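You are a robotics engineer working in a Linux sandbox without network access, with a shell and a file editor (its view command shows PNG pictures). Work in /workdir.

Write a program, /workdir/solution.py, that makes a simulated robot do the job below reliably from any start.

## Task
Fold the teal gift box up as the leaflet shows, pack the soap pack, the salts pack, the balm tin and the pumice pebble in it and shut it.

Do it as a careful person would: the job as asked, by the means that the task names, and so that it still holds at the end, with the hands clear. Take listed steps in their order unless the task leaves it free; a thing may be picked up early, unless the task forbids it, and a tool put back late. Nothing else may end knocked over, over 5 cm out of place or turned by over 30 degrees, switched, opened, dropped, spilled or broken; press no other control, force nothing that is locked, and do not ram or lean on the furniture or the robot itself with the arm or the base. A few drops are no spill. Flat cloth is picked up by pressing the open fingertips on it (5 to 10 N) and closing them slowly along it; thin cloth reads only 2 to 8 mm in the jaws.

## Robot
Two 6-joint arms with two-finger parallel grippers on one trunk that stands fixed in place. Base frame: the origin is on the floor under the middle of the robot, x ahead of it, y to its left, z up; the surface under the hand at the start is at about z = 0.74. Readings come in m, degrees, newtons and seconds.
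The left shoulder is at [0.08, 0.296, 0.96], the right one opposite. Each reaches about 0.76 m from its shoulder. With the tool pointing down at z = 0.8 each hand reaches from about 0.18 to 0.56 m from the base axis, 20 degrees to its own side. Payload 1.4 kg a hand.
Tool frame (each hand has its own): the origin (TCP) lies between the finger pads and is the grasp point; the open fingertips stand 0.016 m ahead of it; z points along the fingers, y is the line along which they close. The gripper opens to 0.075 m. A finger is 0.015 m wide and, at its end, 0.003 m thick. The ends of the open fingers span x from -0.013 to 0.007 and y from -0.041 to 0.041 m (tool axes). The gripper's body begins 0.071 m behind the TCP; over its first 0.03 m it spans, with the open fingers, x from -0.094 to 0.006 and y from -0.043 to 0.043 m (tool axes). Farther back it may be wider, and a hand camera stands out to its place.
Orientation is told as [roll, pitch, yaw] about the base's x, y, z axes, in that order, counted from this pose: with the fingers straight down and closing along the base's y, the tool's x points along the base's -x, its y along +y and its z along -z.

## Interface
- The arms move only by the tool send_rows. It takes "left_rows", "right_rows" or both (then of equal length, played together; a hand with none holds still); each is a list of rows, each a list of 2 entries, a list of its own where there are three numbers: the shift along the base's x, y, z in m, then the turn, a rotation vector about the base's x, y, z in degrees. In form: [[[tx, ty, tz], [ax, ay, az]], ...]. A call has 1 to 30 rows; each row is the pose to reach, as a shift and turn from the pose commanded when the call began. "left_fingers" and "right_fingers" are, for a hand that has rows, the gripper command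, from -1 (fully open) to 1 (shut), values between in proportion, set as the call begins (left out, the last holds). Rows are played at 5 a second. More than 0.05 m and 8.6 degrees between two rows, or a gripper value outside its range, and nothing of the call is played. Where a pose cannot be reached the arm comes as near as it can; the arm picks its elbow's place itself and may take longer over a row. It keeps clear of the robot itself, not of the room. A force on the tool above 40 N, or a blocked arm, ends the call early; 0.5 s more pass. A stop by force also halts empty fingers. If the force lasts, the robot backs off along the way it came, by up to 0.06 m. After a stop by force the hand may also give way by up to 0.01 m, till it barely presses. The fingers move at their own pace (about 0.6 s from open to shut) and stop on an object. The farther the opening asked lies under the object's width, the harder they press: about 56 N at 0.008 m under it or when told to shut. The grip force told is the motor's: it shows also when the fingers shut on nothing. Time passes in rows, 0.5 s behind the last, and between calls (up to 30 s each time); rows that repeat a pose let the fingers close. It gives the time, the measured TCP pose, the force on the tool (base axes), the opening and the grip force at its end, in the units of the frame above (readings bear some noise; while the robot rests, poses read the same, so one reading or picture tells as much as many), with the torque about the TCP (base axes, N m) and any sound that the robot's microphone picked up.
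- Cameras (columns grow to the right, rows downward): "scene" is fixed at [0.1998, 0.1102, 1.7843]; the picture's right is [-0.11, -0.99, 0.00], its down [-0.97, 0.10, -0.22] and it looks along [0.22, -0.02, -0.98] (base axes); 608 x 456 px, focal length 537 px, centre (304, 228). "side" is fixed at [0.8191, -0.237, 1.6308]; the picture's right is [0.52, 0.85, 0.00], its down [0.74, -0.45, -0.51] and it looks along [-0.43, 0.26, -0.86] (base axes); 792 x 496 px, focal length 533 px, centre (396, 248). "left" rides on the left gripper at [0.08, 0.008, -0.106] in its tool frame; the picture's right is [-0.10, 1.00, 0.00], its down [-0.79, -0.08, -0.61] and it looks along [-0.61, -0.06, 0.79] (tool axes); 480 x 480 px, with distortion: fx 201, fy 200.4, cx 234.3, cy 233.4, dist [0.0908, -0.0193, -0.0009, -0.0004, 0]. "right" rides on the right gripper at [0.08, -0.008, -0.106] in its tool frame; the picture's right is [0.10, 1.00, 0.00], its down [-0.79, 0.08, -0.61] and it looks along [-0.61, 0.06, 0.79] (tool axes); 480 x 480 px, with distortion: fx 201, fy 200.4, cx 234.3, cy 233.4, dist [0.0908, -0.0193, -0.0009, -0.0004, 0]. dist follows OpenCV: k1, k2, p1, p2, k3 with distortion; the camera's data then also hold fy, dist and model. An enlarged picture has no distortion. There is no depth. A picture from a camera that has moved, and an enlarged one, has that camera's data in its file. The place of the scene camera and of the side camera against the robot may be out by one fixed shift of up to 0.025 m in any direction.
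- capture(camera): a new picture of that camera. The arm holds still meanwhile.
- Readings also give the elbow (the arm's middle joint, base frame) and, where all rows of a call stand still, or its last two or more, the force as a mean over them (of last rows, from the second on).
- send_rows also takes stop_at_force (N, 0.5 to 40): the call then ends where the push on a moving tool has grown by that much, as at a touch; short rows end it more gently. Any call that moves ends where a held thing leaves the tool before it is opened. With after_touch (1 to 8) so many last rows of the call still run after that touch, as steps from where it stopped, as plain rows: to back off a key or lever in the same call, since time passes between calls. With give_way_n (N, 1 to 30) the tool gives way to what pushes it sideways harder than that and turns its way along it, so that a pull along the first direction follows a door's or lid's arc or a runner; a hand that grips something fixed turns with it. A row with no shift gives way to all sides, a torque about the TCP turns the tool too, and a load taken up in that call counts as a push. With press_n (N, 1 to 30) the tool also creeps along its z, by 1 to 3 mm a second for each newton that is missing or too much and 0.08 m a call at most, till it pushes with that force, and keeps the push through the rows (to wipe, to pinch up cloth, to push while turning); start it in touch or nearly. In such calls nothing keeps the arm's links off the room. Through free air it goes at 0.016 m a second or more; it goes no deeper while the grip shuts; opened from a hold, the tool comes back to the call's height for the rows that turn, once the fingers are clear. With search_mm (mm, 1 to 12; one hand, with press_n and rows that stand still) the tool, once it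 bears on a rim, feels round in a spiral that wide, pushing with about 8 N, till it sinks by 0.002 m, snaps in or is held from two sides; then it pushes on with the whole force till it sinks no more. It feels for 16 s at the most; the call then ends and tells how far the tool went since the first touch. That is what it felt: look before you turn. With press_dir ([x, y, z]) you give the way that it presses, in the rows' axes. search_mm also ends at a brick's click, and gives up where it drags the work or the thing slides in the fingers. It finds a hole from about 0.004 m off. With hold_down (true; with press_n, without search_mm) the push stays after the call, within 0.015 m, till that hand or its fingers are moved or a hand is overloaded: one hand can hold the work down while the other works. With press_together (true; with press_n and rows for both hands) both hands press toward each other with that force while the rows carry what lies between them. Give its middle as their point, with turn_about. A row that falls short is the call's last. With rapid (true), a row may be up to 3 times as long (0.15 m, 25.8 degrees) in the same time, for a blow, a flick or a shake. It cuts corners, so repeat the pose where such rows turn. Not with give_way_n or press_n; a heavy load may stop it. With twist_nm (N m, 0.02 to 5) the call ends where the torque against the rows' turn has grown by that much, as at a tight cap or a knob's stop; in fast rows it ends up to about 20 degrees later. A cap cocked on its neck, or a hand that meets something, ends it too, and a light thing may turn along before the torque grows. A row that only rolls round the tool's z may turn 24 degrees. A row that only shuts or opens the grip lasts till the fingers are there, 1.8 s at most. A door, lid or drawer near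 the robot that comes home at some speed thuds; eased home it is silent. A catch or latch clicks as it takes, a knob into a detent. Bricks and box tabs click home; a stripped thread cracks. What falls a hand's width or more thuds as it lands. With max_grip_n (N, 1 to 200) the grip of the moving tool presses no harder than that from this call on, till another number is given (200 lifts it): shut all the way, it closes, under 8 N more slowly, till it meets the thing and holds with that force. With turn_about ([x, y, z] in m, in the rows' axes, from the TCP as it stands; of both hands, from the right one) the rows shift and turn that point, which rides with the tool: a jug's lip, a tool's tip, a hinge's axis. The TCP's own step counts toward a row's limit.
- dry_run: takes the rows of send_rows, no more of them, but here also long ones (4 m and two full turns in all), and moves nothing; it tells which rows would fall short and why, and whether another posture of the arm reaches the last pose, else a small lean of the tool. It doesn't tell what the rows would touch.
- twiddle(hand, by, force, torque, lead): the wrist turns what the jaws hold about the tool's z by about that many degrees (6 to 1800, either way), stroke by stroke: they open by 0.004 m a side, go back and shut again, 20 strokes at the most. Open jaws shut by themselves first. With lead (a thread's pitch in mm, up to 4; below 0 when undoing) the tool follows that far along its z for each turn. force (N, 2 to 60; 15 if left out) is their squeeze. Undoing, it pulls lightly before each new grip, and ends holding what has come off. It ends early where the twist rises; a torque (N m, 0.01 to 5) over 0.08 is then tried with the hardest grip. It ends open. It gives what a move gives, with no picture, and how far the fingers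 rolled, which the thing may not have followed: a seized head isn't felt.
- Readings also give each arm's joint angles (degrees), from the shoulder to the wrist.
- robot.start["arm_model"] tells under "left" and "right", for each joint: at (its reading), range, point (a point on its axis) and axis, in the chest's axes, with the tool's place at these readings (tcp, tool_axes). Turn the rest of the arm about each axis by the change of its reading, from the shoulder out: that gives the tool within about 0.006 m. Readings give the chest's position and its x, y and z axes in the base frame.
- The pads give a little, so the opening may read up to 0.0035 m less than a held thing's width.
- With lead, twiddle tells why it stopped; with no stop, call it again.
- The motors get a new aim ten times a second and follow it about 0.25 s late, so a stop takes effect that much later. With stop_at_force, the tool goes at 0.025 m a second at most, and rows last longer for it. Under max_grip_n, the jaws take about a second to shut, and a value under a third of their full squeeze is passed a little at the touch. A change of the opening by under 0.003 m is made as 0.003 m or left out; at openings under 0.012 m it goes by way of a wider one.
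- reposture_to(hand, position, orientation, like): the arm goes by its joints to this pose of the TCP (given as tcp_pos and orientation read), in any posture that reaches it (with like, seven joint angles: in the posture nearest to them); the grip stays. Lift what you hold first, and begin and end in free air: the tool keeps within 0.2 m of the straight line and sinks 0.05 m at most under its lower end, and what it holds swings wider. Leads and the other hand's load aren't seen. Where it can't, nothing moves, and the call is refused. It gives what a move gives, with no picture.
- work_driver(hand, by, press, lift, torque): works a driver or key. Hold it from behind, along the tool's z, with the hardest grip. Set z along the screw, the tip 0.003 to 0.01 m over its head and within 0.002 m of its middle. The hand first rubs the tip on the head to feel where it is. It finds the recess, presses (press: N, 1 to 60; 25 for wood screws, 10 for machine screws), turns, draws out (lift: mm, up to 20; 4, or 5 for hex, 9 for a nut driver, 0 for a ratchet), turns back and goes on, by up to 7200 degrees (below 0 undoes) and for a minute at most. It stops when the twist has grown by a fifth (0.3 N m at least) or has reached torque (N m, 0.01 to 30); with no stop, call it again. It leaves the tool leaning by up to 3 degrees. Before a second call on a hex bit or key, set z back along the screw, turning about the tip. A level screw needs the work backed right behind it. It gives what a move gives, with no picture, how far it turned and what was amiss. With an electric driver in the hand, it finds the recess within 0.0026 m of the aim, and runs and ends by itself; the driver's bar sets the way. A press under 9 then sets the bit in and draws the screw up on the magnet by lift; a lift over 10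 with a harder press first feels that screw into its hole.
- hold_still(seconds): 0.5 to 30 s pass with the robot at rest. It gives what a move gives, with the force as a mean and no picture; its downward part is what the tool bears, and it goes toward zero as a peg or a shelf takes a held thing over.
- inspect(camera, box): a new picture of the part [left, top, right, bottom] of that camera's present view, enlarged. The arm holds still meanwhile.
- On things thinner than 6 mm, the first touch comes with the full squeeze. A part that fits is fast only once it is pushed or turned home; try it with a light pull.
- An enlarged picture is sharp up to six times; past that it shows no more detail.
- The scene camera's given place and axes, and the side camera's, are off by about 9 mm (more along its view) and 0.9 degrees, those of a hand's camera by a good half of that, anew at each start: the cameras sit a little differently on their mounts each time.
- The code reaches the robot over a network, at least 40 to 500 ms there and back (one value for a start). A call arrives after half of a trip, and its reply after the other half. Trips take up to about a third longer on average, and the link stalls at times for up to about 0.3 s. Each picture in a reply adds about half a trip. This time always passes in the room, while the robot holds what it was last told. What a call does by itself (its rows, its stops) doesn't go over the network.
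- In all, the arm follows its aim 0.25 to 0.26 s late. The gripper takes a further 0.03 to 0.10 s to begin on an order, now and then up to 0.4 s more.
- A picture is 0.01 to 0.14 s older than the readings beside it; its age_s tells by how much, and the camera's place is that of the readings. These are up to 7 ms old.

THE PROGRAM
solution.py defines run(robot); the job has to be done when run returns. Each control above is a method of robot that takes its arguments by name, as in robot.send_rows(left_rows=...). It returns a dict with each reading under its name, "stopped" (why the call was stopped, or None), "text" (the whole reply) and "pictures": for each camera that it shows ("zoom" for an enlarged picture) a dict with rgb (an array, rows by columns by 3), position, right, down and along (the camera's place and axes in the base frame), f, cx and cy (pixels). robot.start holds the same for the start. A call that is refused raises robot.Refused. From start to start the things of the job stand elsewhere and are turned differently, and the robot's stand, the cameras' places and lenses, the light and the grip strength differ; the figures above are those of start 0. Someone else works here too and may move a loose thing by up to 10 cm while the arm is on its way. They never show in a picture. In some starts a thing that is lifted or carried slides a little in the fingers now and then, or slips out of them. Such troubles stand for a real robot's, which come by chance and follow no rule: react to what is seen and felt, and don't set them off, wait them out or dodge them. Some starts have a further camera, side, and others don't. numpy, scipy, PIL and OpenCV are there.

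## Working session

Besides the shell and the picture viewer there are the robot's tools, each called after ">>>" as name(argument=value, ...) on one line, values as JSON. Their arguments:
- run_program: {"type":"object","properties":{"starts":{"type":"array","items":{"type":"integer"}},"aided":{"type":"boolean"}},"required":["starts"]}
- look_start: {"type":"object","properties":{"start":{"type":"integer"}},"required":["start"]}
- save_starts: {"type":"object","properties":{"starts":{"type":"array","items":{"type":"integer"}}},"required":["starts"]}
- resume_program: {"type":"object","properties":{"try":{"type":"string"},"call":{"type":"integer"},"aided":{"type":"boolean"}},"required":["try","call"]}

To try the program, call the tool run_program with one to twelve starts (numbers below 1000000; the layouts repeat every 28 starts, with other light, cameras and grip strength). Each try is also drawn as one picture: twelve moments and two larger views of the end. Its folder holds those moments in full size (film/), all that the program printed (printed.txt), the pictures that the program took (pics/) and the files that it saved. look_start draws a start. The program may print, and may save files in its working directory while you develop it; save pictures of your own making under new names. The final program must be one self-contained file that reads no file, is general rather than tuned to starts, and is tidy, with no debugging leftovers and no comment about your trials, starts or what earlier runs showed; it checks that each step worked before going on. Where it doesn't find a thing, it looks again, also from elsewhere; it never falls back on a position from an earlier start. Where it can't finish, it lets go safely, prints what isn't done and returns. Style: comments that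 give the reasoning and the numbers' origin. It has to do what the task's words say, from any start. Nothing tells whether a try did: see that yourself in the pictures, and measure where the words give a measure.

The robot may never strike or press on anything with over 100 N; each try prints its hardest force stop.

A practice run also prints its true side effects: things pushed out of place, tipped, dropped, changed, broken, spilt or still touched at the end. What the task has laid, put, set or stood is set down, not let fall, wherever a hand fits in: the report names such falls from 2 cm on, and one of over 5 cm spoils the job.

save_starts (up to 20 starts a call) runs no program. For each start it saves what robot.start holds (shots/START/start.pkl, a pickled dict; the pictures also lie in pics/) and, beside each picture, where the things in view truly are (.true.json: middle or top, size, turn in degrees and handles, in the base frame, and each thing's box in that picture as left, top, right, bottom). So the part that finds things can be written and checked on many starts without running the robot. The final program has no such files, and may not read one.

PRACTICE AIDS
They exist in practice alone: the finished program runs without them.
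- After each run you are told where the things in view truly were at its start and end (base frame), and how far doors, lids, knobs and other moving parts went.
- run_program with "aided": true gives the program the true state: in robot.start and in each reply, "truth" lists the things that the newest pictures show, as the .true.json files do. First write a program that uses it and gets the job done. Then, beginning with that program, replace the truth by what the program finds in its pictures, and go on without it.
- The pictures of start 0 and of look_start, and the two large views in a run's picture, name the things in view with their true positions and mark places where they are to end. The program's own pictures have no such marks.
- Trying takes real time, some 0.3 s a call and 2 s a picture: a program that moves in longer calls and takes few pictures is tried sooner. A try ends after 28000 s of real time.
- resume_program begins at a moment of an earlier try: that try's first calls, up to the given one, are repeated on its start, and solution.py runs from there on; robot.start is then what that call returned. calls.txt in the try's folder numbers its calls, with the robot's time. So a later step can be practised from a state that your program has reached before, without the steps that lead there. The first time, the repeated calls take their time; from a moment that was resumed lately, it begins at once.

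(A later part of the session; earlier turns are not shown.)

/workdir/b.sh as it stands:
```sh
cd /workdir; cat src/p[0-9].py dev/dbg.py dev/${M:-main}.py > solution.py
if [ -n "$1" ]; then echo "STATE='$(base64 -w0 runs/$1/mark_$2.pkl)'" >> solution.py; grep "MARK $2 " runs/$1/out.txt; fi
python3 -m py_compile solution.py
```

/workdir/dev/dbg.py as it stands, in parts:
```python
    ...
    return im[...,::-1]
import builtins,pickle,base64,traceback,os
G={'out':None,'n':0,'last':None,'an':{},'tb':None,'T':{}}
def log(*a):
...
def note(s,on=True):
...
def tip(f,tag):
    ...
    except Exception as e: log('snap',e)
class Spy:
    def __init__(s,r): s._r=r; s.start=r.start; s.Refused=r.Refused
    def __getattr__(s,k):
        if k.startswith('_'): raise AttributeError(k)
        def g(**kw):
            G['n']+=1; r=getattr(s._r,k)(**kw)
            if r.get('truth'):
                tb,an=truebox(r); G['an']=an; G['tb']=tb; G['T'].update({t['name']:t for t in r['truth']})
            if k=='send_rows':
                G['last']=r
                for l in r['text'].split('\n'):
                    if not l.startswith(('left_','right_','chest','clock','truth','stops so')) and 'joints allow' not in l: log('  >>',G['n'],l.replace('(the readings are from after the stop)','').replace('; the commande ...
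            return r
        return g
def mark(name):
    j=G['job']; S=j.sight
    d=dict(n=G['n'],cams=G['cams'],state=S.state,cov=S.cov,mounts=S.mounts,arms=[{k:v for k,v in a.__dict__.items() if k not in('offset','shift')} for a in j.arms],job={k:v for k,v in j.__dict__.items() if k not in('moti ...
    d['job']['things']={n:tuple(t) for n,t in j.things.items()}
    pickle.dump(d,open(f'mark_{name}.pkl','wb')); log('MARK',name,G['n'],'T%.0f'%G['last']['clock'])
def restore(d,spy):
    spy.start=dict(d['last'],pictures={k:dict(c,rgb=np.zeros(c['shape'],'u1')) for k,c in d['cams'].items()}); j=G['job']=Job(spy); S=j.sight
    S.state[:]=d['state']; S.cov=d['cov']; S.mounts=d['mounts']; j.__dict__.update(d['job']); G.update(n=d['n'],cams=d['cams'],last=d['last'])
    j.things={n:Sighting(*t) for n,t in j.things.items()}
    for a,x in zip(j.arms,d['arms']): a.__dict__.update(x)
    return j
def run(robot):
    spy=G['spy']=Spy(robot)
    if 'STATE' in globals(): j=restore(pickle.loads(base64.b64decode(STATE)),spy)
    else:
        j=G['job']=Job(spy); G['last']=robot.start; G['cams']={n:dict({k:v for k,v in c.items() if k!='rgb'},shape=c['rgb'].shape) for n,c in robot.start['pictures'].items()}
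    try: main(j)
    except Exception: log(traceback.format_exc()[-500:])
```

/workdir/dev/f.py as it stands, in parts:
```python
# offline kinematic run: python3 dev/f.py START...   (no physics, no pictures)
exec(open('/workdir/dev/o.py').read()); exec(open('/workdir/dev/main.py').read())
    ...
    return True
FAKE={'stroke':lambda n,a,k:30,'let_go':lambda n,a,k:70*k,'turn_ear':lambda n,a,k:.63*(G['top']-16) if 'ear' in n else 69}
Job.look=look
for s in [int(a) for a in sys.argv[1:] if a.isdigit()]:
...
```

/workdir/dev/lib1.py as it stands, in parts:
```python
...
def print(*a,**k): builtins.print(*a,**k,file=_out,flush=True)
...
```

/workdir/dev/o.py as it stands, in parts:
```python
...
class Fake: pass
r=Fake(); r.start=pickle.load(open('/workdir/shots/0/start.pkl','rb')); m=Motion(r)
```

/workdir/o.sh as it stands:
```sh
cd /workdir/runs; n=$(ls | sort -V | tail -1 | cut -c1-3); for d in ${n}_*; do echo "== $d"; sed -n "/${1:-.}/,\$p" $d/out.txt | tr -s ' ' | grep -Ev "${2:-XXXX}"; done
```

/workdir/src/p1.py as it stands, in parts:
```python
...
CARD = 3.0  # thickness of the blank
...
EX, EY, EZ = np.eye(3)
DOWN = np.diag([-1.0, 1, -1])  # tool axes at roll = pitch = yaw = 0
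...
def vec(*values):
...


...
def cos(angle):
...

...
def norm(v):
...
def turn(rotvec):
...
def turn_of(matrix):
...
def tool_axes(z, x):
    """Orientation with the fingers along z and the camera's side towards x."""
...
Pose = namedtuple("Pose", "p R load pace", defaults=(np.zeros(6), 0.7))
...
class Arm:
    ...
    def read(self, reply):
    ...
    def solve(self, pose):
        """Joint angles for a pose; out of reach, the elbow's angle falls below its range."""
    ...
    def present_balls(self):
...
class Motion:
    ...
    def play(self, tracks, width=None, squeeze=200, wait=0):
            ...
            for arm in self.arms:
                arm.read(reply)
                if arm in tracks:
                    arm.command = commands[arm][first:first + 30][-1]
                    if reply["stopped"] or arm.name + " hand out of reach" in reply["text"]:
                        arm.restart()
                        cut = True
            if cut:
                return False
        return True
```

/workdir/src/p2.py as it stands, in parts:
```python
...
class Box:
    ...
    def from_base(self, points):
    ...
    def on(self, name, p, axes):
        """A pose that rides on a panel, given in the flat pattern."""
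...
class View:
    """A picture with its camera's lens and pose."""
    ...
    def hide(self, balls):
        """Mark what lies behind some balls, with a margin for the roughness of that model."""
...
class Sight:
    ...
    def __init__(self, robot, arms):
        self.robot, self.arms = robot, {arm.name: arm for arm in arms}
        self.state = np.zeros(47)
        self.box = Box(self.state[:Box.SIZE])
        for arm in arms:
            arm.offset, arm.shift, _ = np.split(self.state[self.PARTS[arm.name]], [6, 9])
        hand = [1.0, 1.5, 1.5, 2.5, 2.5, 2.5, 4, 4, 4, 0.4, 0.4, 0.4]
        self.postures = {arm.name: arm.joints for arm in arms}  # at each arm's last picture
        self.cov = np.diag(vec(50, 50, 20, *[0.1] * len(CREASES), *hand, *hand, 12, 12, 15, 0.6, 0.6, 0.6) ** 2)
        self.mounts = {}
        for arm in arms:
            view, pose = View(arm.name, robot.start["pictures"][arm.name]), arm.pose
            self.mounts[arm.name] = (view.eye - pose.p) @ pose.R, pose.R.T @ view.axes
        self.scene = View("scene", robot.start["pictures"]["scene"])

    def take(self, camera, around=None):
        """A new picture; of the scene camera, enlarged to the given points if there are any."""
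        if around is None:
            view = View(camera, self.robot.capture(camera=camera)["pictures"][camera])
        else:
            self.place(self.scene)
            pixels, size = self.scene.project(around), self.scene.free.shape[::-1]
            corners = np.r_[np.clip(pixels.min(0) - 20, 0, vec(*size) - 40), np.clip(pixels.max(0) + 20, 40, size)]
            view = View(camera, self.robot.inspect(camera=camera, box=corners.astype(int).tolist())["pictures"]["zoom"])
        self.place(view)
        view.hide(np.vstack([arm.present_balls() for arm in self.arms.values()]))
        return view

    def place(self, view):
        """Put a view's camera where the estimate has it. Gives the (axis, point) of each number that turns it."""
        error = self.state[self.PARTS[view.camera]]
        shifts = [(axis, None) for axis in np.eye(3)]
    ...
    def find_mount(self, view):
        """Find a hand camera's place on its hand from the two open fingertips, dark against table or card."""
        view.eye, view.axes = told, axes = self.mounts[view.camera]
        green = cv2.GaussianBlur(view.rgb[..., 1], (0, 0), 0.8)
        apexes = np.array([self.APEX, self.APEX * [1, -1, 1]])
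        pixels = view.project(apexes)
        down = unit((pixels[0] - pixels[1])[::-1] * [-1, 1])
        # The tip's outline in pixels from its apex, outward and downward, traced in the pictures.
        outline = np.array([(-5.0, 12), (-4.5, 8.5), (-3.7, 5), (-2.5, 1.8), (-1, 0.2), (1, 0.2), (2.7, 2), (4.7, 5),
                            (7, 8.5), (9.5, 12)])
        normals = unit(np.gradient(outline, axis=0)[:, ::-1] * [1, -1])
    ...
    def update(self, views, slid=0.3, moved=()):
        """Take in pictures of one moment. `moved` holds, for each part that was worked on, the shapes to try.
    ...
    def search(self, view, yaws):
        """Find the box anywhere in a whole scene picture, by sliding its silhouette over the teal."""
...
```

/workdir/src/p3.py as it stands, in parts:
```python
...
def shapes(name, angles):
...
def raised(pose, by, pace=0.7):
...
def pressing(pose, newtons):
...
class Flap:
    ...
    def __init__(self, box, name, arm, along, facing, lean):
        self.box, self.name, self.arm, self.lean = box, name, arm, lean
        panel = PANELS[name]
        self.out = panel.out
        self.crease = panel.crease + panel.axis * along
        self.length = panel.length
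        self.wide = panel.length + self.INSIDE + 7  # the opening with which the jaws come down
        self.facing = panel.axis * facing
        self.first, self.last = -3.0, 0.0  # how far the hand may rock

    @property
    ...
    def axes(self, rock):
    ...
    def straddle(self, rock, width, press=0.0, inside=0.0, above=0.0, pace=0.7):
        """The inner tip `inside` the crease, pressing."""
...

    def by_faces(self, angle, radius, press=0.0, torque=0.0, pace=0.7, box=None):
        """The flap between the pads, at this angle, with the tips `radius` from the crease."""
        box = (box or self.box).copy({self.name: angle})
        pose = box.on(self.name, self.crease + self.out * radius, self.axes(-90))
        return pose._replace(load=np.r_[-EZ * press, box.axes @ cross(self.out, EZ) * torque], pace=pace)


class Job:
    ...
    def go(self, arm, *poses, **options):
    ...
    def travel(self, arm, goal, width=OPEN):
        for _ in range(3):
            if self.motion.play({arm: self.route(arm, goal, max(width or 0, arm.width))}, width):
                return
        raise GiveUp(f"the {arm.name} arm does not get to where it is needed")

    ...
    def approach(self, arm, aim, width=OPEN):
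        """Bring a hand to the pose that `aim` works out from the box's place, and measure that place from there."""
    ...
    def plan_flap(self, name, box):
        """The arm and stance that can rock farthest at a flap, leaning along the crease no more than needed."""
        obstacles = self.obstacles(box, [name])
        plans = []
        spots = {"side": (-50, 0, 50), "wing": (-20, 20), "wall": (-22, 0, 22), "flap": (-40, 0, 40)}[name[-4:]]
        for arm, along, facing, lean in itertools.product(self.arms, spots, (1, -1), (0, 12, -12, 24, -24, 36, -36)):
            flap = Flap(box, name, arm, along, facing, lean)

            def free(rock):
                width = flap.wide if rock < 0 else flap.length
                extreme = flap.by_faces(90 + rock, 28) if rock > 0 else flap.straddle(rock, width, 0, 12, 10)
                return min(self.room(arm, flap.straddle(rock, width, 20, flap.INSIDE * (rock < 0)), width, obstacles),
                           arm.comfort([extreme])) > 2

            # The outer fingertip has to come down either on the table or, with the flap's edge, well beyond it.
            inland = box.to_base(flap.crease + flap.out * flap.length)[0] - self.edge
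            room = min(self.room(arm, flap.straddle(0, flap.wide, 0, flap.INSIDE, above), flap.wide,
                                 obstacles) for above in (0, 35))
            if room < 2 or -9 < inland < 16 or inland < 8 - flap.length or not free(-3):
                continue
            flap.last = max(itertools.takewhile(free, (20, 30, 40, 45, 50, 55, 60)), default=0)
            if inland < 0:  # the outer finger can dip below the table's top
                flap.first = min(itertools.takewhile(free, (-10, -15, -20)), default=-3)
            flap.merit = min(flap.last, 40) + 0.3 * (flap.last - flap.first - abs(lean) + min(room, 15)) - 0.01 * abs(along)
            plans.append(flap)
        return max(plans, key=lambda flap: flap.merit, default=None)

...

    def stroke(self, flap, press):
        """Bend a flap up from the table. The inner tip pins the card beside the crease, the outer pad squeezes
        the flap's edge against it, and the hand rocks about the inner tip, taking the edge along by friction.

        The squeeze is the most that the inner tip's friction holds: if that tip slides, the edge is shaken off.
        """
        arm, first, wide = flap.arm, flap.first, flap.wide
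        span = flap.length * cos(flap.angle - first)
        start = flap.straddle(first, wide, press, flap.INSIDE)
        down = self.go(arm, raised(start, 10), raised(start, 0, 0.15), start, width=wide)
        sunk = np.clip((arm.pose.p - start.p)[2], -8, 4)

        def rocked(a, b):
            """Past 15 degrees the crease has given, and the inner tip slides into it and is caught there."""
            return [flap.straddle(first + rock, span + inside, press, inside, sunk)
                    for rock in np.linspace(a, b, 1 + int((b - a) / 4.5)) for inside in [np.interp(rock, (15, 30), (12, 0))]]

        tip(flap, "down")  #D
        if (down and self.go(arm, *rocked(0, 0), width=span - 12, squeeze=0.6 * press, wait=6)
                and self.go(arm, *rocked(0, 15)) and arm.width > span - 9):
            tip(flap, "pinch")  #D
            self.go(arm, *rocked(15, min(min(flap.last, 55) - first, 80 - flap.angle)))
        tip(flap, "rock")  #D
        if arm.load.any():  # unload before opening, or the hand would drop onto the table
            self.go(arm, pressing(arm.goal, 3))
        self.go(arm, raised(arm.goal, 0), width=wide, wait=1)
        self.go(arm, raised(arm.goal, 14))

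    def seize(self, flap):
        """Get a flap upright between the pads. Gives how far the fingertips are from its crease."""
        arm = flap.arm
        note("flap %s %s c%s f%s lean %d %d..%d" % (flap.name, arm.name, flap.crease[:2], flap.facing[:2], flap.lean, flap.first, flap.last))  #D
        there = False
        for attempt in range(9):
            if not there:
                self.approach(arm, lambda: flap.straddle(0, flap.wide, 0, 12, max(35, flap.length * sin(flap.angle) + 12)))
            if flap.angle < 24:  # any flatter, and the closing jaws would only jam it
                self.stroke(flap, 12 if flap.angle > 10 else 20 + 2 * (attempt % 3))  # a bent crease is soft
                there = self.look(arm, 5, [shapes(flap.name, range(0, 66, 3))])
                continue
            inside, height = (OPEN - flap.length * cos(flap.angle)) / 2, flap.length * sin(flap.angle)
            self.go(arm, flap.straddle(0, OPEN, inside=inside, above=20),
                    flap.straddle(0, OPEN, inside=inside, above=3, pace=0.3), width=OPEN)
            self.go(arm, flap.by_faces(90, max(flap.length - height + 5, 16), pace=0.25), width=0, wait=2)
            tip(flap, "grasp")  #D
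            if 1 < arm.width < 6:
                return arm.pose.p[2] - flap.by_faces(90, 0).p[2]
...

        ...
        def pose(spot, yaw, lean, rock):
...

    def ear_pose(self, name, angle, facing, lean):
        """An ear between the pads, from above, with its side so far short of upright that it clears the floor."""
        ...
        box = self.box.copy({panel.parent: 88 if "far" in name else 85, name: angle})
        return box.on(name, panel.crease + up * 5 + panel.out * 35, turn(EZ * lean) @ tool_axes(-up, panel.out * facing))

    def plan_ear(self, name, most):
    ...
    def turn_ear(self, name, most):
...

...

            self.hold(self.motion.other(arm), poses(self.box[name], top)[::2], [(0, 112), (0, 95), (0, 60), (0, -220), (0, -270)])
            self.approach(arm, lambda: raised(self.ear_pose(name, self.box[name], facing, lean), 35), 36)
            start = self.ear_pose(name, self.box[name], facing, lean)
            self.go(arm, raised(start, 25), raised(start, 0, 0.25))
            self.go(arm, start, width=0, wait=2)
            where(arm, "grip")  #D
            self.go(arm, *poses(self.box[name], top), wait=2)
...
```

```bash
cd /workdir && ls runs/043_start22/pics | sed -n '1,12p' | tr '\n' ' '; cat runs/043_start22/pics/$(ls runs/043_start22/pics | grep left.json | sed -n 5p); cat dev/o.py; ls runs/043_start22/pics | grep -c .
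```

```text
000_left.json 000_left.png 000_right.json 000_right.png 000_scene.json 000_scene.png 000_side.json 000_side.png 004_scene.json 004_scene.png 006_left.json 006_left.png {"position": [0.3283, 0.2297, 0.8941], "right": [-0.1281, 0.9903, -0.0544], "down": [0.7907, 0.1351, 0.5971], "along": [0.5987, 0.0334, -0.8003], "f": 201.0, "cx": 234.3, "cy": 233.4, "fy": 200.4, "dist": [0.0908, -0.0193, -0.0009, -0.0004, 0], "model": "radial", "age_s": 0.075}import pickle,time,sys,os
for f in ('src/p1','src/p2','src/p3','dev/dbg'):
    if os.path.exists(f'/workdir/{f}.py'): exec(compile(open(f'/workdir/{f}.py').read(),f'/workdir/{f}.py','exec'))
class Fake: pass
r=Fake(); r.start=pickle.load(open('/workdir/shots/0/start.pkl','rb')); m=Motion(r)
150
```

```bash
cd /workdir && cat > dev/r1.py <<'E'
exec(open('/workdir/dev/o.py').read())
import json,glob
d='runs/'+sys.argv[1]; D=pickle.load(open(d+'/mark_a.pkl','rb')); j=restore(D,Fake()); S=j.sight
def pic(f):
    p=json.load(open(f[:-3]+'json')); p['rgb']=cv2.imread(f)[...,::-1]; return p
r.start=pickle.load(open('shots/%s/start.pkl'%sys.argv[1].split('start')[1],'rb')); told=Job(r).sight.mounts
fs=sorted(glob.glob(d+'/pics/*.png'))
for a,b in list(zip(fs,fs[1:])):
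    n=int(os.path.basename(b)[:3])
    if 'zoom' in a and n>16 and n<int(sys.argv[2]):
        vs=[View('scene',pic(a))]
        if abs(vs[0].told_eye-S.scene.told_eye).max()>5: continue
        arm=j.left
        if 'left' in b:
            v=View('left',pic(b)); R=v.told_axes@told['left'][1].T; P=Pose(v.told_eye-R@told['left'][0],R); arm.joints=arm.solve(Pose(P.p+arm.shift,R)); vs.append(v)
            e=np.arange(17,26); S.cov[e,e]+=float(sys.argv[3])*vec(*[1]*6,25,25,25)
        for v in vs: S.place(v); v.hide(arm.present_balls())
        ok=S.update(vs,10,[shapes('inner wall',range(0,100,5)),shapes('far side',range(0,80,4))])
        if not ok: S.search(vs[0],np.arange(-30,31,6)); ok=S.update(vs,10,[shapes('inner wall',range(0,100,5))])
        if 'left' in b: print(n,ok,'%.2f'%S.matched,P.p.round(),R[:,2].round(1),'d',arm.pose.p-P.p,turn_of(arm.pose.R@R.T))
E
python3 dev/r1.py 043_start22 78 1; python3 dev/r1.py 043_start15 92 1;  python3 dev/r1.py 043_start22 78 0 | cut -d d -f2 | tr -s ' ' | tr '\n' ' '
```

```text
24 True 0.94 [405. 232. 771.] [-0.  -0.1 -1. ] d [-1.2  5.2  1.5] [ 2.4 -0.2 -5.4]
35 True 0.95 [403. 237. 769.] [-0.1  0.7 -0.7] d [4.1 2.4 4.9] [ 1.4  2.7 -4.8]
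46 True 0.94 [402. 239. 768.] [-0.1  0.7 -0.7] d [3.9 3.7 3.4] [ 1.4  2.4 -4.8]
58 True 0.93 [396. 249. 814.] [ 0. -0. -1.] d [-0.3  6.4 -0.5] [ 2.4 -0.3 -4.9]
62 True 0.96 [521. 126. 777.] [-0. -0. -1.] d [5.3 3.9 0.9] [ 2.6 -0.7 -5.1]
73 True 0.95 [509. 126. 771.] [ 0.8 -0.  -0.6] d [2.2 1.9 3.6] [ 6.  -0.4 -1.7]
22 True 0.91 [434. 250. 770.] [ 0.1  0.1 -1. ] d [12.  -4.4  3.2] [-0.3 -3.4  1.8]
33 True 0.94 [432. 247. 778.] [-0.1  0.7 -0.7] d [ 9.3 -5.2 -4.6] [-0.8 -4.6  1.5]
44 True 0.93 [440. 251. 776.] [-0.   0.7 -0.7] d [ 9.1 -3.9 -5.4] [-0.7 -4.7  1.6]
55 True 0.93 [440. 252. 779.] [-0.   0.7 -0.7] d [ 9.1 -4.2 -5.7] [-0.7 -4.8  1.4]
66 True 0.92 [439. 254. 778.] [-0.   0.7 -0.7] d [ 9.3 -4.  -6. ] [-0.7 -5.   1.3]
78 True 0.92 [402. 254. 810.] [ 0.1  0.  -1. ] d [10.4 -3.6  1. ] [-0.4 -3.5  2.2]
82 True 0.96 [558. 125. 776.] [-0.1 -0.2 -1. ] d [11.  -0.1  1.3] [ 0.1 -2.8  1.9]
 [-0.9 5. 1.6] [ 2.5 -0.2 -5.4]  [4.5 2.2 5.5] [ 1.5 2.5 -5. ]  [4.5 2.6 4.5] [ 1.4 2.4 -4.9]  [ 0.8 6.1 -0.3] [ 2.4 -0.2 -4.9]  [5.8 3.7 0.5] [ 2.4 -0.7 -4.9]  [2.8 1.8 3.8] [ 5.9 -0.4 -1.6] 
```

```bash
cd /workdir
python3 - <<'E'
s=open('src/p3.py').read()
a=s.index('    def stroke('); b=s.index('    def seize(')
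s=s[:a]+'''    def bite(self, flap, press):
        """Pin the card beside a flap's crease with the inner tip, and squeeze the flap's edge with the outer pad.

        Gives the rock at which the hand stands and the height at which it reads, or None if it has no hold.
        The squeeze is the most that the inner tip's friction holds: if that tip slides, the edge is shaken off.
        """
        arm = flap.arm
        rock = flap.dip or min(flap.level + flap.angle / 2, 0)
        span = flap.length * cos(flap.angle - rock)
        start = flap.straddle(rock, flap.wide, press, flap.INSIDE)
        if not self.go(arm, raised(start, 10), raised(start, 0, 0.15), start, width=flap.wide):
            return None
        landed = flap.inner_tip()
        sunk = np.clip(landed[2] - CARD, -8, 4)
        tip(flap, "down")  #D
        for _ in range(3):
            if not self.go(arm, flap.straddle(rock, span + 12, press, 12, sunk), width=span + 2, squeeze=0.6 * press, wait=6):
                return None
            slid = (flap.inner_tip() - landed) @ flap.out
            tip(flap, "pinch %.1f slid %.0f" % (rock, slid))  #D
            holds = arm.width > span + 4
            if flap.dip or flap.angle > 4:
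                return rock, sunk
            # A flat edge is only caught if the outer tip is on the table. Then both tips slide as the jaws close;
            # if one of them stays put, it bears all the weight.
            if holds and slid > 3:
                return rock, sunk
            rock = flap.level = flap.level + (1 if slid > 14 else -1.2)
            if not holds:
                break
        return None

    def stroke(self, flap, press):
        """Bend a flap up from the table: the hand rocks about its inner tip and takes the edge along by friction."""
        arm, hold = flap.arm, self.bite(flap, press)
        if hold:
            first, sunk = hold
            span = flap.length * cos(flap.angle - first)
            # Past 15 degrees the crease has given and the inner tip slides into it. Only an edge that lies well up
            # the pad stays on through that, so a flap that is still flat gets a short stroke first.
            swing = 25 if flap.angle + -flap.dip < 4 else min(min(flap.last, 55) - first, 80 - flap.angle)
            self.go(arm, *[flap.straddle(first + rock, span + inside, press, inside, sunk)
                           for rock in np.linspace(0, swing, 1 + int(swing / 4.5))
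                           for inside in [np.interp(rock, (15, 30), (12, 0))]], width=span - 12, squeeze=0.6 * press)
            tip(flap, "rock")  #D
        if arm.load.any():  # unload before opening, or the hand would drop onto the table
            self.go(arm, pressing(arm.goal, 3))
        self.go(arm, raised(arm.goal, 0), width=flap.wide, wait=1)
        self.go(arm, raised(arm.goal, 20))

'''.replace("+ -flap.dip","- flap.dip")+s[b:]
s=s.replace('''        self.first, self.last = -3.0, 0.0  # how far the hand may rock
''','''        self.dip, self.last = 0.0, 0.0  # how far the hand may rock either way
        self.level = -3.5  # the rock at which both fingertips are down, one on the card and one on the table
''').replace("flap.first = min(itertools.takewhile(free, (-10, -15, -20)), default=-3)","flap.dip = min(itertools.takewhile(free, (-10, -15, -20)), default=0)").replace("flap.last - flap.first - abs(lean)","flap.last - flap.dip - abs(lean)").replace("flap.lean, flap.first, flap.last","flap.lean, flap.dip, flap.last")
s=s.replace('''    def by_faces(''','''    def inner_tip(self):
        pose = self.arm.pose
        across = pose.R[:, 1] @ self.box.axes
        return self.box.from_base(pose.p) - across * np.sign(across @ self.out) * self.arm.width / 2

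    def by_faces(''')
s=s.replace('''    def ear_pose(self, name, angle, facing, lean):''','''    def ear_pose(self, name, angle, facing, lean, upright=True):''').replace('''        return box.on(name, panel.crease + up * 5 + panel.out * 35, turn(EZ * lean) @ tool_axes(-up, panel.out * facing))
''','''        grip = panel.crease + up * 5 + panel.out * 35
        pose = box.on(name, grip, turn(EZ * lean) @ tool_axes(-up, panel.out * facing))
        return pose if upright else pose._replace(p=self.box.on(name, grip, DOWN).p)
''')
s=s.replace('''            self.approach(arm, lambda: raised(self.ear_pose(name, self.box[name], facing, lean), 35), 36)
            start = self.ear_pose(name, self.box[name], facing, lean)
            self.go(arm, raised(start, 25), raised(start, 0, 0.25))
            self.go(arm, start, width=0, wait=2)
''','''            self.approach(arm, lambda: raised(self.ear_pose(name, self.box[name], facing, lean, False), 35), 44)
            start = self.ear_pose(name, self.box[name], facing, lean, False)
            self.go(arm, raised(start, 25), raised(start, 0, 0.25))
            self.go(arm, self.ear_pose(name, self.box[name], facing, lean), width=0, wait=3)
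''')
open('src/p3.py','w').write(s)
s=open('src/p2.py').read()
s=s.replace('''            self.mounts[arm.name] = (view.eye - pose.p) @ pose.R, pose.R.T @ view.axes
''','''            self.mounts[arm.name] = (view.eye - pose.p) @ pose.R, pose.R.T @ view.axes
        self.told_mounts = dict(self.mounts)
''').replace('''["pictures"]["zoom"])
        self.place(view)
''','''["pictures"]["zoom"])
        if camera in self.arms:  # the arm may have settled further since its last readings
            arm, (eye, axes) = self.arms[camera], self.told_mounts[camera]
            was = arm.pose.p  #D
            arm.joints = arm.solve(Pose(view.eye - view.axes @ axes.T @ eye + arm.shift, view.axes @ axes.T))
            note("settled %s" % (arm.pose.p - was), norm(arm.pose.p - was) > 2)  #D
        self.place(view)
''').replace("view.eye, view.axes = told, axes = self.mounts[view.camera]","view.eye, view.axes = told, axes = self.told_mounts[view.camera]")
open('src/p2.py','w').write(s)
s=open('dev/dbg.py').read()
s=s.replace("mounts=S.mounts,","mounts=S.mounts,tm=S.told_mounts,").replace("S.mounts=d['mounts'];","S.mounts=d['mounts']; S.told_mounts=d.get('tm');")
open('dev/dbg.py','w').write(s)
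s=open('dev/f.py').read()
s=s.replace("Job.look=look","Job.look=look; Job.bite=lambda s,f,p:(f.dip,0)").replace("'stroke':","'seize':")
open('dev/f.py','w').write(s)
E
export OPENBLAS_NUM_THREADS=1; python3 dev/f.py 15 ; ./b.sh
```

```text
   !! ['turn_ear:431'] slack -2 clear 122
15 ok 319 [439. 107.   0.] T260
```

>>> run_program(starts=[0,15,22], aided=true)

```text
start 0: the program ran to its end; ended at 201 s after 92 calls; force stops 0; side effects: none; picture: runs/044_start0/film.png
truly, at the start (base frame, m): teal gift box middle [0.386, 0.062, 0.741], turned -159.0 degrees; soap pack middle [0.326, 0.433, 0.751], turned -120.0 degrees; teal gift box inside top [0.387, 0.061, 0.743], turned -159.0 degrees; salts pack middle [0.531, -0.302, 0.751], turned -141.0 degrees; balm tin middle [0.316, -0.292, 0.75], turned 1.0 degrees; pumice pebble middle [0.446, 0.416, 0.751], turned 67.0 degrees; teal gift box inner wall middle [0.325, 0.221, 0.741], turned to 0.0 degrees (shut 90.0, open 0.0); teal gift box right back ear middle [0.311, -0.091, 0.741], turned to 0.0 degrees (shut 90.0, open 0.0); teal gift box wall top middle [0.335, 0.196, 0.741], turned to -0.0 degrees (shut 90.0, open 0.0); teal gift box front wall middle [0.344, 0.17, 0.741], turned to -0.0 degrees (shut 90.0, open 0.0); teal gift box right lid wing middle [0.361, -0.194, 0.741], turned to 0.0 degrees (shut 90.0, open 0.0); teal gift box back wall middle [0.428, -0.046, 0.741], turned to -0.0 degrees (shut 90.0, open 0.0); teal gift box right side middle [0.269, 0.017, 0.741], turned to 0.0 degrees (shut 90.0, open 0.0); teal gift box left front ear middle [0.461, 0.217, 0.741], turned to -0.0 degrees (shut 90.0, open 0.0); teal gift box right front ear middle [0.227, 0.126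, 0.741], turned to -0.0 degrees (shut 90.0, open 0.0); teal gift box lid middle [0.468, -0.149, 0.741], turned to 0.0 degrees (shut 90.0, open 0.0)
truly, at the end (base frame, m): teal gift box middle [0.376, 0.107, 0.742], turned -160.0 degrees; soap pack middle [0.326, 0.433, 0.751], turned -120.0 degrees; teal gift box inside top [0.377, 0.105, 0.743], turned -160.0 degrees; salts pack middle [0.531, -0.302, 0.751], turned -141.0 degrees; balm tin middle [0.316, -0.292, 0.75], turned 1.0 degrees; pumice pebble middle [0.446, 0.416, 0.751], turned 67.0 degrees; teal gift box inner wall middle [0.32, 0.265, 0.751], turned to 3.3 degrees (shut 90.0, open 0.0); teal gift box wall top middle [0.328, 0.241, 0.742], turned to 15.9 degrees (shut 90.0, open 0.0); teal gift box front wall middle [0.337, 0.216, 0.742], turned to -0.1 degrees (shut 90.0, open 0.0); teal gift box left front ear middle [0.455, 0.259, 0.742], turned to 0.1 degrees (shut 90.0, open 0.0); teal gift box right front ear middle [0.219, 0.175, 0.742], turned to 0.1 degrees (shut 90.0, open 0.0); teal gift box left side middle [0.495, 0.149, 0.742], turned to 0.0 degrees (shut 90.0, open 0.0); teal gift box right side middle [0.258, 0.065, 0.742], turned to 0.0 degrees (shut 90.0, open 0.0); teal gift box back wall middle [0.415, -0.002, 0.742], turned to -0.0 degrees (shut 90.0, open 0.0); teal gift box left back ear middle [0.533, 0.04, 0.742], turned to 0.0 degrees (shut 90.0, open 0.0); teal gift box right back ear middle [0.297, -0.044, 0.742], turned to 0.0 degrees (shut 90.0, open 0.0)
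truly, parts that move: teal gift box inner wall turns from 90 (shut) to 0 (open) degrees: 0 at the start, -1 to 18.1 on the way, 3.3 at the end; teal gift box right back ear turns from 90 (shut) to 0 (open) degrees: 0 at the start, 0 to 0.1 on the way, 0 at the end; teal gift box wall top turns from 90 (shut) to 0 (open) degrees: -0 at the start, -0 to 39.8 on the way, 15.9 at the end; teal gift box front wall turns from 90 (shut) to 0 (open) degrees: -0 at the start, -1.7 to -0 on the way, -0.1 at the end; teal gift box right lid wing turns from 90 (shut) to 0 (open) degrees: 0 at the start, 0 to 0 on the way, 0 at the end; teal gift box back wall turns from 90 (shut) to 0 (open) degrees: -0 at the start, -0 to -0 on the way, -0 at the end; teal gift box right side turns from 90 (shut) to 0 (open) degrees: 0 at the start, 0 to 0 on the way, 0 at the end; teal gift box left front ear turns from 90 (shut) to 0 (open) degrees: -0 at the start, -0 to 0.1 on the way, 0.1 at the end

start 15: the program ran to its end; ended at 316 s after 157 calls; force stops 1, the hardest at 40 N; side effects: none; picture: runs/044_start15/film.png
truly, at the start (base frame, m): teal gift box middle [0.51, 0.094, 0.741], turned -163.0 degrees; soap pack middle [0.426, 0.345, 0.751], turned 59.0 degrees; teal gift box inside top [0.511, 0.092, 0.743], turned -163.0 degrees; salts pack middle [0.568, -0.415, 0.751], turned 105.0 degrees; balm tin middle [0.445, -0.423, 0.75], turned -173.0 degrees; pumice pebble middle [0.581, 0.342, 0.751], turned -160.0 degrees; teal gift box inner wall middle [0.46, 0.256, 0.741], turned to 0.0 degrees (shut 90.0, open 0.0); teal gift box right front ear middle [0.356, 0.169, 0.741], turned to -0.0 degrees (shut 90.0, open 0.0); teal gift box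 wall top middle [0.468, 0.23, 0.741], turned to -0.0 degrees (shut 90.0, open 0.0); teal gift box front wall middle [0.476, 0.204, 0.741], turned to -0.0 degrees (shut 90.0, open 0.0); teal gift box right lid wing middle [0.468, -0.16, 0.741], turned to 0.0 degrees (shut 90.0, open 0.0)
truly, at the end (base frame, m): teal gift box middle [0.416, 0.0, 0.742], turned -127.0 degrees; soap pack middle [0.428, 0.348, 0.751], turned 58.0 degrees; teal gift box inside top [0.417, -0.001, 0.743], turned -127.0 degrees; salts pack middle [0.568, -0.415, 0.751], turned 105.0 degrees; balm tin middle [0.445, -0.423, 0.75], turned -173.0 degrees; pumice pebble middle [0.581, 0.342, 0.751], turned -160.0 degrees; teal gift box left front ear middle [0.391, 0.162, 0.762], turned to 0.8 degrees (shut 90.0, open 0.0); teal gift box right back ear middle [0.44, -0.16, 0.762], turned to 0.9 degrees (shut 90.0, open 0.0); teal gift box right lid wing middle [0.53, -0.231, 0.742], turned to 0.2 degrees (shut 90.0, open 0.0); teal gift box back wall middle [0.508, -0.07, 0.742], turned to 0.0 degrees (shut 90.0, open 0.0); teal gift box lid middle [0.597, -0.136, 0.741], turned to 0.0 degrees (shut 90.0, open 0.0); teal gift box left side middle [0.485, 0.091, 0.762], turned to 56.7 degrees (shut 90.0, open 0.0); teal gift box front wall middle [0.323, 0.069, 0.742], turned to -0.3 degrees (shut 90.0, open 0.0); teal gift box inner wall middle [0.284, 0.098, 0.757], turned to 34.7 degrees (shut 90.0, open 0.0); teal gift box wall top middle [0.301, 0.086, 0.742], turned to 5.8 degrees (shut 90.0, open 0.0); teal gift box right side middle [0.347, -0.092, 0.762], turned to 58.4 degrees (shut 90.0, open 0.0)
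truly, parts that move: teal gift box inner wall turns from 90 (shut) to 0 (open) degrees: 0 at the start, -0.1 to 64.8 on the way, 34.7 at the end; teal gift box right front ear turns from 90 (shut) to 0 (open) degrees: -0 at the start, -2.3 to 0.1 on the way, -1.4 at the end; teal gift box wall top turns from 90 (shut) to 0 (open) degrees: -0 at the start, -0 to 19 on the way, 5.8 at the end; teal gift box front wall turns from 90 (shut) to 0 (open) degrees: -0 at the start, -1.4 to 7.3 on the way, -0.3 at the end; teal gift box right lid wing turns from 90 (shut) to 0 (open) degrees: 0 at the start, 0 to 0.4 on the way, 0.2 at the end; teal gift box right side turns from 90 (shut) to 0 (open) degrees: 0 at the start, 0 to 131 on the way, 58.4 at the end; teal gift box right back ear turns from 90 (shut) to 0 (open) degrees: 0 at the start, -1.5 to 2.3 on the way, 0.9 at the end; teal gift box left front ear turns from 90 (shut) to 0 (open) degrees: -0 at the start, -1.8 to 4.8 on the way, 0.8 at the end

start 22: the program ran to its end; ended at 179 s after 91 calls; force stops 0; side effects: none; picture: runs/044_start22/film.png
truly, at the start (base frame, m): teal gift box middle [0.43, 0.069, 0.741], turned -173.0 degrees; soap pack middle [0.377, 0.339, 0.751], turned -71.0 degrees; teal gift box inside top [0.43, 0.067, 0.743], turned -173.0 degrees; salts pack middle [0.491, -0.369, 0.751], turned -45.0 degrees; balm tin middle [0.377, -0.358, 0.75], turned -64.0 degrees; pumice pebble middle [0.473, 0.397, 0.751], turned 128.0 degrees; teal gift box right front ear middle [0.29, 0.169, 0.741], turned to -0.0 degrees (shut 90.0, open 0.0); teal gift box right side middle [0.305, 0.053, 0.741], turned to 0.0 degrees (shut 90.0, open 0.0); teal gift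 box front wall middle [0.415, 0.184, 0.741], turned to -0.0 degrees (shut 90.0, open 0.0); teal gift box wall top middle [0.411, 0.211, 0.741], turned to -0.0 degrees (shut 90.0, open 0.0); teal gift box right back ear middle [0.32, -0.061, 0.741], turned to 0.0 degrees (shut 90.0, open 0.0); teal gift box inner wall middle [0.408, 0.238, 0.741], turned to 0.0 degrees (shut 90.0, open 0.0); teal gift box right lid wing middle [0.344, -0.173, 0.741], turned to 0.0 degrees (shut 90.0, open 0.0); teal gift box back wall middle [0.445, -0.046, 0.741], turned to -0.0 degrees (shut 90.0, open 0.0); teal gift box left front ear middle [0.539, 0.202, 0.741], turned to -0.0 degrees (shut 90.0, open 0.0); teal gift box lid middle [0.459, -0.155, 0.741], turned to 0.0 degrees (shut 90.0, open 0.0)
truly, at the end (base frame, m): teal gift box middle [0.427, 0.092, 0.742], turned -174.0 degrees; soap pack middle [0.377, 0.339, 0.751], turned -71.0 degrees; teal gift box inside top [0.427, 0.09, 0.743], turned -174.0 degrees; salts pack middle [0.491, -0.369, 0.751], turned -45.0 degrees; balm tin middle [0.377, -0.358, 0.75], turned -64.0 degrees; pumice pebble middle [0.473, 0.397, 0.751], turned 128.0 degrees; teal gift box inner wall middle [0.408, 0.258, 0.753], turned to 0.2 degrees (shut 90.0, open 0.0); teal gift box wall top middle [0.411, 0.234, 0.743], turned to 23.0 degrees (shut 90.0, open 0.0); teal gift box front wall middle [0.414, 0.207, 0.742], turned to -0.1 degrees (shut 90.0, open 0.0); teal gift box right front ear middle [0.289, 0.195, 0.742], turned to 0.0 degrees (shut 90.0, open 0.0); teal gift box left front ear middle [0.539, 0.222, 0.742], turned to 0.0 degrees (shut 90.0, open 0.0); teal gift box right side middle [0.302, 0.078, 0.742], turned to 0.0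 degrees (shut 90.0, open 0.0); teal gift box left side middle [0.552, 0.106, 0.742], turned to 0.0 degrees (shut 90.0, open 0.0); teal gift box back wall middle [0.44, -0.023, 0.742], turned to 0.0 degrees (shut 90.0, open 0.0); teal gift box right back ear middle [0.315, -0.037, 0.742], turned to 0.0 degrees (shut 90.0, open 0.0); teal gift box left back ear middle [0.564, -0.009, 0.742], turned to 0.0 degrees (shut 90.0, open 0.0)
truly, parts that move: teal gift box right front ear turns from 90 (shut) to 0 (open) degrees: -0 at the start, -0 to -0 on the way, 0 at the end; teal gift box right side turns from 90 (shut) to 0 (open) degrees: 0 at the start, 0 to 0 on the way, 0 at the end; teal gift box front wall turns from 90 (shut) to 0 (open) degrees: -0 at the start, -0.1 to -0 on the way, -0.1 at the end; teal gift box wall top turns from 90 (shut) to 0 (open) degrees: -0 at the start, -0 to 50.9 on the way, 23 at the end; teal gift box right back ear turns from 90 (shut) to 0 (open) degrees: 0 at the start, 0 to 0 on the way, 0 at the end; teal gift box inner wall turns from 90 (shut) to 0 (open) degrees: 0 at the start, -1.2 to 15.3 on the way, 0.2 at the end; teal gift box right lid wing turns from 90 (shut) to 0 (open) degrees: 0 at the start, 0 to 0 on the way, 0 at the end; teal gift box back wall turns from 90 (shut) to 0 (open) degrees: -0 at the start, -0 to -0 on the way, 0 at the end
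```

```bash
cd /workdir && ./o.sh 'MARK a' 'carried|settled|File|~~|lost|free|flap in' | cut -c1-110; grep -h settled runs/044*/out.txt | head -8 | tr '\n' ' '
```

```text
== 044_start0
MARK a 16 T27
20 down w71 g0 t-2 I(-14 -1) 
21 pinch -3.5 slid 4 w61 g7 t-2 I(-10 -1) 
22 rock w58 g6 t20 I(-12 0) wt15/0 iw14/0
28 down w72 g0 t-2 I(-16 -2) 
29 pinch -2.5 slid 4 w62 g15 t-2 I(-12 -2) 
30 rock w60 g12 t21 I(-15 -1) iw15/2
36 down w71 g0 t-2 I(-16 -3) 
37 pinch -2.7 slid 4 w63 g14 t-2 I(-12 -4) 
38 rock w60 g10 t21 I(-16 -2) 
44 down w72 g0 t-2 I(-17 -2) 
45 pinch -2.9 slid 4 w62 g12 t-2 I(-13 -2) 
46 rock w60 g11 t20 I(-15 -1) iw13/1
52 down w72 g0 t-2 I(-17 -2) 
53 pinch -2.5 slid 4 w63 g12 t-2 I(-13 -3) 
54 rock w61 g9 t21 I(-17 -2) wt17/0 iw14/2
60 down w72 g0 t-1 I(-16 -3) wt3/0 iw-1/3
61 pinch -1.8 slid 1 w63 g10 t-2 I(-14 -3) 
62 pinch -4.7 slid 10 w55 g9 t-3 I(-6 -1) 
63 rock w53 g13 t20 I(-8 -1) wt15/0 iw11/3
69 down w71 g0 t-2 I(-16 -2) wt3/0 iw-0/3
70 pinch -3.1 slid 5 w61 g13 t-2 I(-11 -2) 
71 rock w59 g11 t21 I(-13 -1) wt17/0 iw12/3
77 down w72 g0 t-2 I(-16 -2) wt3/0 iw-1/4
78 pinch -2.6 slid 4 w62 g14 t-2 I(-12 -2) 
79 rock w48 g12 t44 I(-7 -1) wt36/0 iw14/4
85 down w71 g0 t1 I(-17 -1) wt12/0 iw0/13
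86 pinch 0.0 slid 1 w61 g10 t-1 I(-15 -1) 
87 rock w47 g6 t43 I(-9 -0) wt40/0 iw18/13
n
 j.fold_flap(j.stance('far side','near side'),133); mark('b')
 self.carry(max(self.places(), key=merit))
 radius = self.seize(flap)
 raise GiveUp(f"the {flap.name} does not come up from the table")
<run_path>.GiveUp: the inner wall does not come up from the table

== 044_start15
MARK a 15 T23
19 down w70 g0 t-2 I(-14 -1) 
20 pinch -3.5 slid 7 w61 g8 t-2 I(-7 -2) 
21 rock w58 g8 t20 I(-11 1) wt14/0 iw14/0
27 down w71 g0 t-1 I(-14 -3) 
28 pinch -3.0 slid 4 w63 g11 t-1 I(-10 -4) 
29 rock w34 g0 t19 I(-13 0) 
35 down w71 g0 t-1 I(-13 -5) iw0/3
36 pinch -1.9 slid 4 w62 g14 t-1 I(-10 -6) 
37 rock w60 g10 t22 I(-16 -2) wt16/0 iw15/3
43 down w71 g0 t2 I(-9 8) 
44 pinch -2.0 slid 21 w48 g0 t5 I(12 11) 
50 down w71 g0 t-0 I(-15 -3) 
51 pinch -1.2 slid 2 w61 g11 t-1 I(-13 -5) 
52 pinch -3.7 slid 11 w52 g8 t-2 I(-4 -1) 
53 rock w49 g11 t21 I(-8 1) wt14/-0 iw13/3
59 down w72 g0 t-1 I(-15 -4) iw1/5
60 pinch -1.4 slid 2 w65 g12 t-1 I(-13 -6) 
61 rock w56 g6 t37 I(-18 0) wt19/-0 iw36/5
67 down w72 g0 t0 I(-17 -1) iw14/18
68 pinch 0.0 slid 0 w61 g9 t-1 I(-17 -1) 
69 rock w47 g3 t38 I(-12 1) wt18/-0 iw41/18
75 down w71 g0 t0 I(-17 -0) iw18/24
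76 pinch 0.0 slid -1 w61 g8 t-1 I(-18 -1) 
77 rock w42 g6 t39 I(-9 2) wt14/-0 iw49/24
84 grasp w2 g50 t-2 I(-7 42) fw7/-0 wt16/-0 iw64/27
92 flap far side left c[101.5 50. ] f[ 0. -1.] lean -12 0..55 
96 down w74 g0 t-4 I(-23 1) iw35/40
97 pinch -3.5 slid 17 w54 g9 t-3 I(-6 -0) 
98 rock w40 g0 t20 I(-6 -1) fs8/-0
104 down w75 g0 t0 I(-18 -1) fs8/7
105 pinch 0.0 slid 0 w63 g12 t-1 I(-18 -1) 
 >> 106 row 13 (left): 40 N 
106 rock w41 g3 t51 I(-2 5) fs55/7
112 grasp w2 g50 t-4 I(-9 24) fs85/29
113 over w2 g50 t41 I(-23 16) fs130/29
MARK b 118 T233
119 flap near side right c[-101.5 0. ] f[-0. -1.] lean -36 -20..45 fs?/69
123 down w75 g0 t-20 I(-14 -9) 
124 pinch -20.0 slid 1 w59 g13 t-22 I(-14 -10) 
125 rock w36 g7 t43 I(-15 0) ns93/0
132 grasp w2 g50 t-2 I(-7 16) ns86/45
133 over w2 g50 t42 I(-16 7) ns131/45 nfe-2/0
MARK c 138 T279
138 ear far front ear left f1 lean 0 top 148 
138 hold right ((0, -220), 120, 0, 0) 20 
147 grip l p[ 99 120 18] e[ -4 -3 -13] w2.1 g50 F[12 -5 0] B[-11 2 0] fs94/68
 >> 148 row 24 (left): blocked
148 over l p[-18 109 73] e[0 0 0] w23.1 g48 F[-4 2 3] B[-65 -49 32] fw2/-0 wt11/-0 bw4/0 l10/-0 fs54/68 ffe5/-
 >> 149 row 13 (left): blocked
 >> 150 left hand out of reach, : row 1 (row 1: joint 4 at its end (1 is at the shoulder); short by 0.016 m an
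 >> 151 left hand out of reach, : row 1 (row 1: joint 4 at its end (1 is at the shoulder); short by 0.018 m an
154 LOST 0.01 wt6/-0 fs57/68 ns58/70
 >> 155 left hand out of reach, : row 1 (row 1: joint 4 at its end (1 is at the shoulder); short by 0.023 m an
 >> 156 left hand out of reach, : row 1 (row 1: joint 4 at its end (1 is at the shoulder); short by 0.024 m an
 >> 157 left hand out of reach, : row 1 (row 1: joint 4 at its end (1 is at the shoulder); short by 0.024 m an
^^^^^^^^^^^^^^^^^^^^^^^^^^^^^^^^^^^^^^^^^^^^^^^^^^^^^^^^^^^^^^^^^^^^^^^^^^^^^^^^^^^^^^^
 self.park(*self.arms)
 self.travel(arm, self.rest_pose(arm), None)
 raise GiveUp(f"the {arm.name} arm does not get to where it is needed")
<run_path>.GiveUp: the left arm does not get to where it is needed

== 044_start22
MARK a 16 T24
20 down w71 g0 t-1 I(-15 -3) 
21 pinch -3.5 slid 5 w61 g9 t-2 I(-10 -3) 
22 rock w59 g8 t20 I(-14 -2) wt14/-0 iw14/0
28 down w71 g0 t-1 I(-14 -4) 
29 pinch -3.0 slid 4 w62 g8 t-2 I(-10 -5) 
30 rock w60 g11 t21 I(-14 -3) 
36 down w71 g0 t-1 I(-15 -5) 
37 pinch -3.0 slid 4 w63 g12 t-2 I(-11 -5) 
38 rock w60 g9 t21 I(-14 -3) 
44 down w71 g0 t-2 I(-15 -4) 
45 pinch -3.2 slid 5 w63 g7 t-2 I(-10 -4) 
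46 rock w60 g11 t21 I(-14 -3) iw13/1
52 down w72 g0 t-1 I(-15 -4) 
53 pinch -2.6 slid 4 w62 g12 t-2 I(-10 -5) 
54 rock w60 g9 t21 I(-15 -3) wt18/-0 iw14/2
60 down w72 g0 t-1 I(-16 -5) 
61 pinch -2.1 slid 4 w64 g13 t-2 I(-12 -5) 
62 rock w61 g10 t21 I(-16 -4) wt18/-0 iw13/3
68 down w71 g0 t-1 I(-16 -4) iw-1/4
69 pinch -1.4 slid 1 w63 g12 t-2 I(-15 -4) wt5/-0
70 rock w48 g11 t44 I(-8 -3) wt42/-0 iw13/4
76 down w71 g0 t1 I(-17 -4) wt14/-0 iw-1/16
77 pinch 0.0 slid 3 w59 g8 t-0 I(-14 -4) 
78 rock w48 g7 t43 I(-9 -2) wt45/-0 iw14/16
84 down w72 g0 t1 I(-16 -4) wt20/-0 iw-1/23
85 pinch 0.0 slid 1 w59 g7 t-1 I(-16 -4) 
86 rock w46 g9 t43 I(-10 -3) wt51/-0 iw15/23
n
 j.fold_flap(j.stance('far side','near side'),133); mark('b')
 self.carry(max(self.places(), key=merit))
 radius = self.seize(flap)
 raise GiveUp(f"the {flap.name} does not come up from the table")
<run_path>.GiveUp: the inner wall does not come up from the table

5 settled [-2.1  0.1  0.1]  6 settled [-2.3 -0.4  1.2]  12 settled [ 3.1  0.1 -0.6]  19 settled [ 7.6 -1.2 -1.7]  27 settled [ 1.7 -0.4  1.1]  35 settled [ 1.4 -1.   1.4]  43 settled [ 1.5 -0.9  1.1]  92 settled [ 2.2 -0.7  2.4] wt16/0 iw3/13 
```

```bash
cd /workdir
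python3 - <<'E'
s=open('src/p3.py').read()
s=s.replace('''            swing = 25 if flap.angle - flap.dip < 4 else''','''            short = flap.angle - flap.dip < 4 and flap.name != "inner wall"  # which has two creases to bend
            swing = 25 if short else''')
s=s.replace("grip = panel.crease + up * 5 + panel.out * 35","grip = panel.crease + up * 6 + panel.out * (37 + 7 * facing)  # the pads must not reach over the hinge")
s=s.replace("max(width or 0, arm.width))}, width):","max(width or 0, arm.width))}, width, wait=1):")
open('src/p3.py','w').write(s)
s=open('src/p1.py').read()
s=s.replace('''            if cut:
                return False
''','''            if cut:
                return False
        track_log(tracks)  #D
''')
open('src/p1.py','w').write(s)
s=open('src/p2.py').read()
s=s.replace('''            was = arm.pose.p  #D
''','').replace('''            note("settled %s" % (arm.pose.p - was), norm(arm.pose.p - was) > 2)  #D
''','')
open('src/p2.py','w').write(s)
s=open('dev/dbg.py').read()
s=s.replace("class Spy:","""def track_log(tracks):
    with open('track.txt','a') as f:
        for a in tracks: builtins.print([x.name for x in traceback.extract_stack() if x.name not in('go','move','play','track_log')][-1],G['n'],a.side,abs(a.load).sum(),*np.r_[a.aim,a.command-a.aim,a.joints-a.aim,a.sense].round(2),file=f)
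class Spy:""").replace("log(traceback.format_exc()[-500:])","log(traceback.format_exc()[-500:] if sys.exc_info()[0]!=GiveUp else 'GIVEUP %s'%sys.exc_info()[1])").replace("import builtins,","import sys,builtins,")
open('dev/dbg.py','w').write(s)
E
./b.sh
```

```text
(no output)
```

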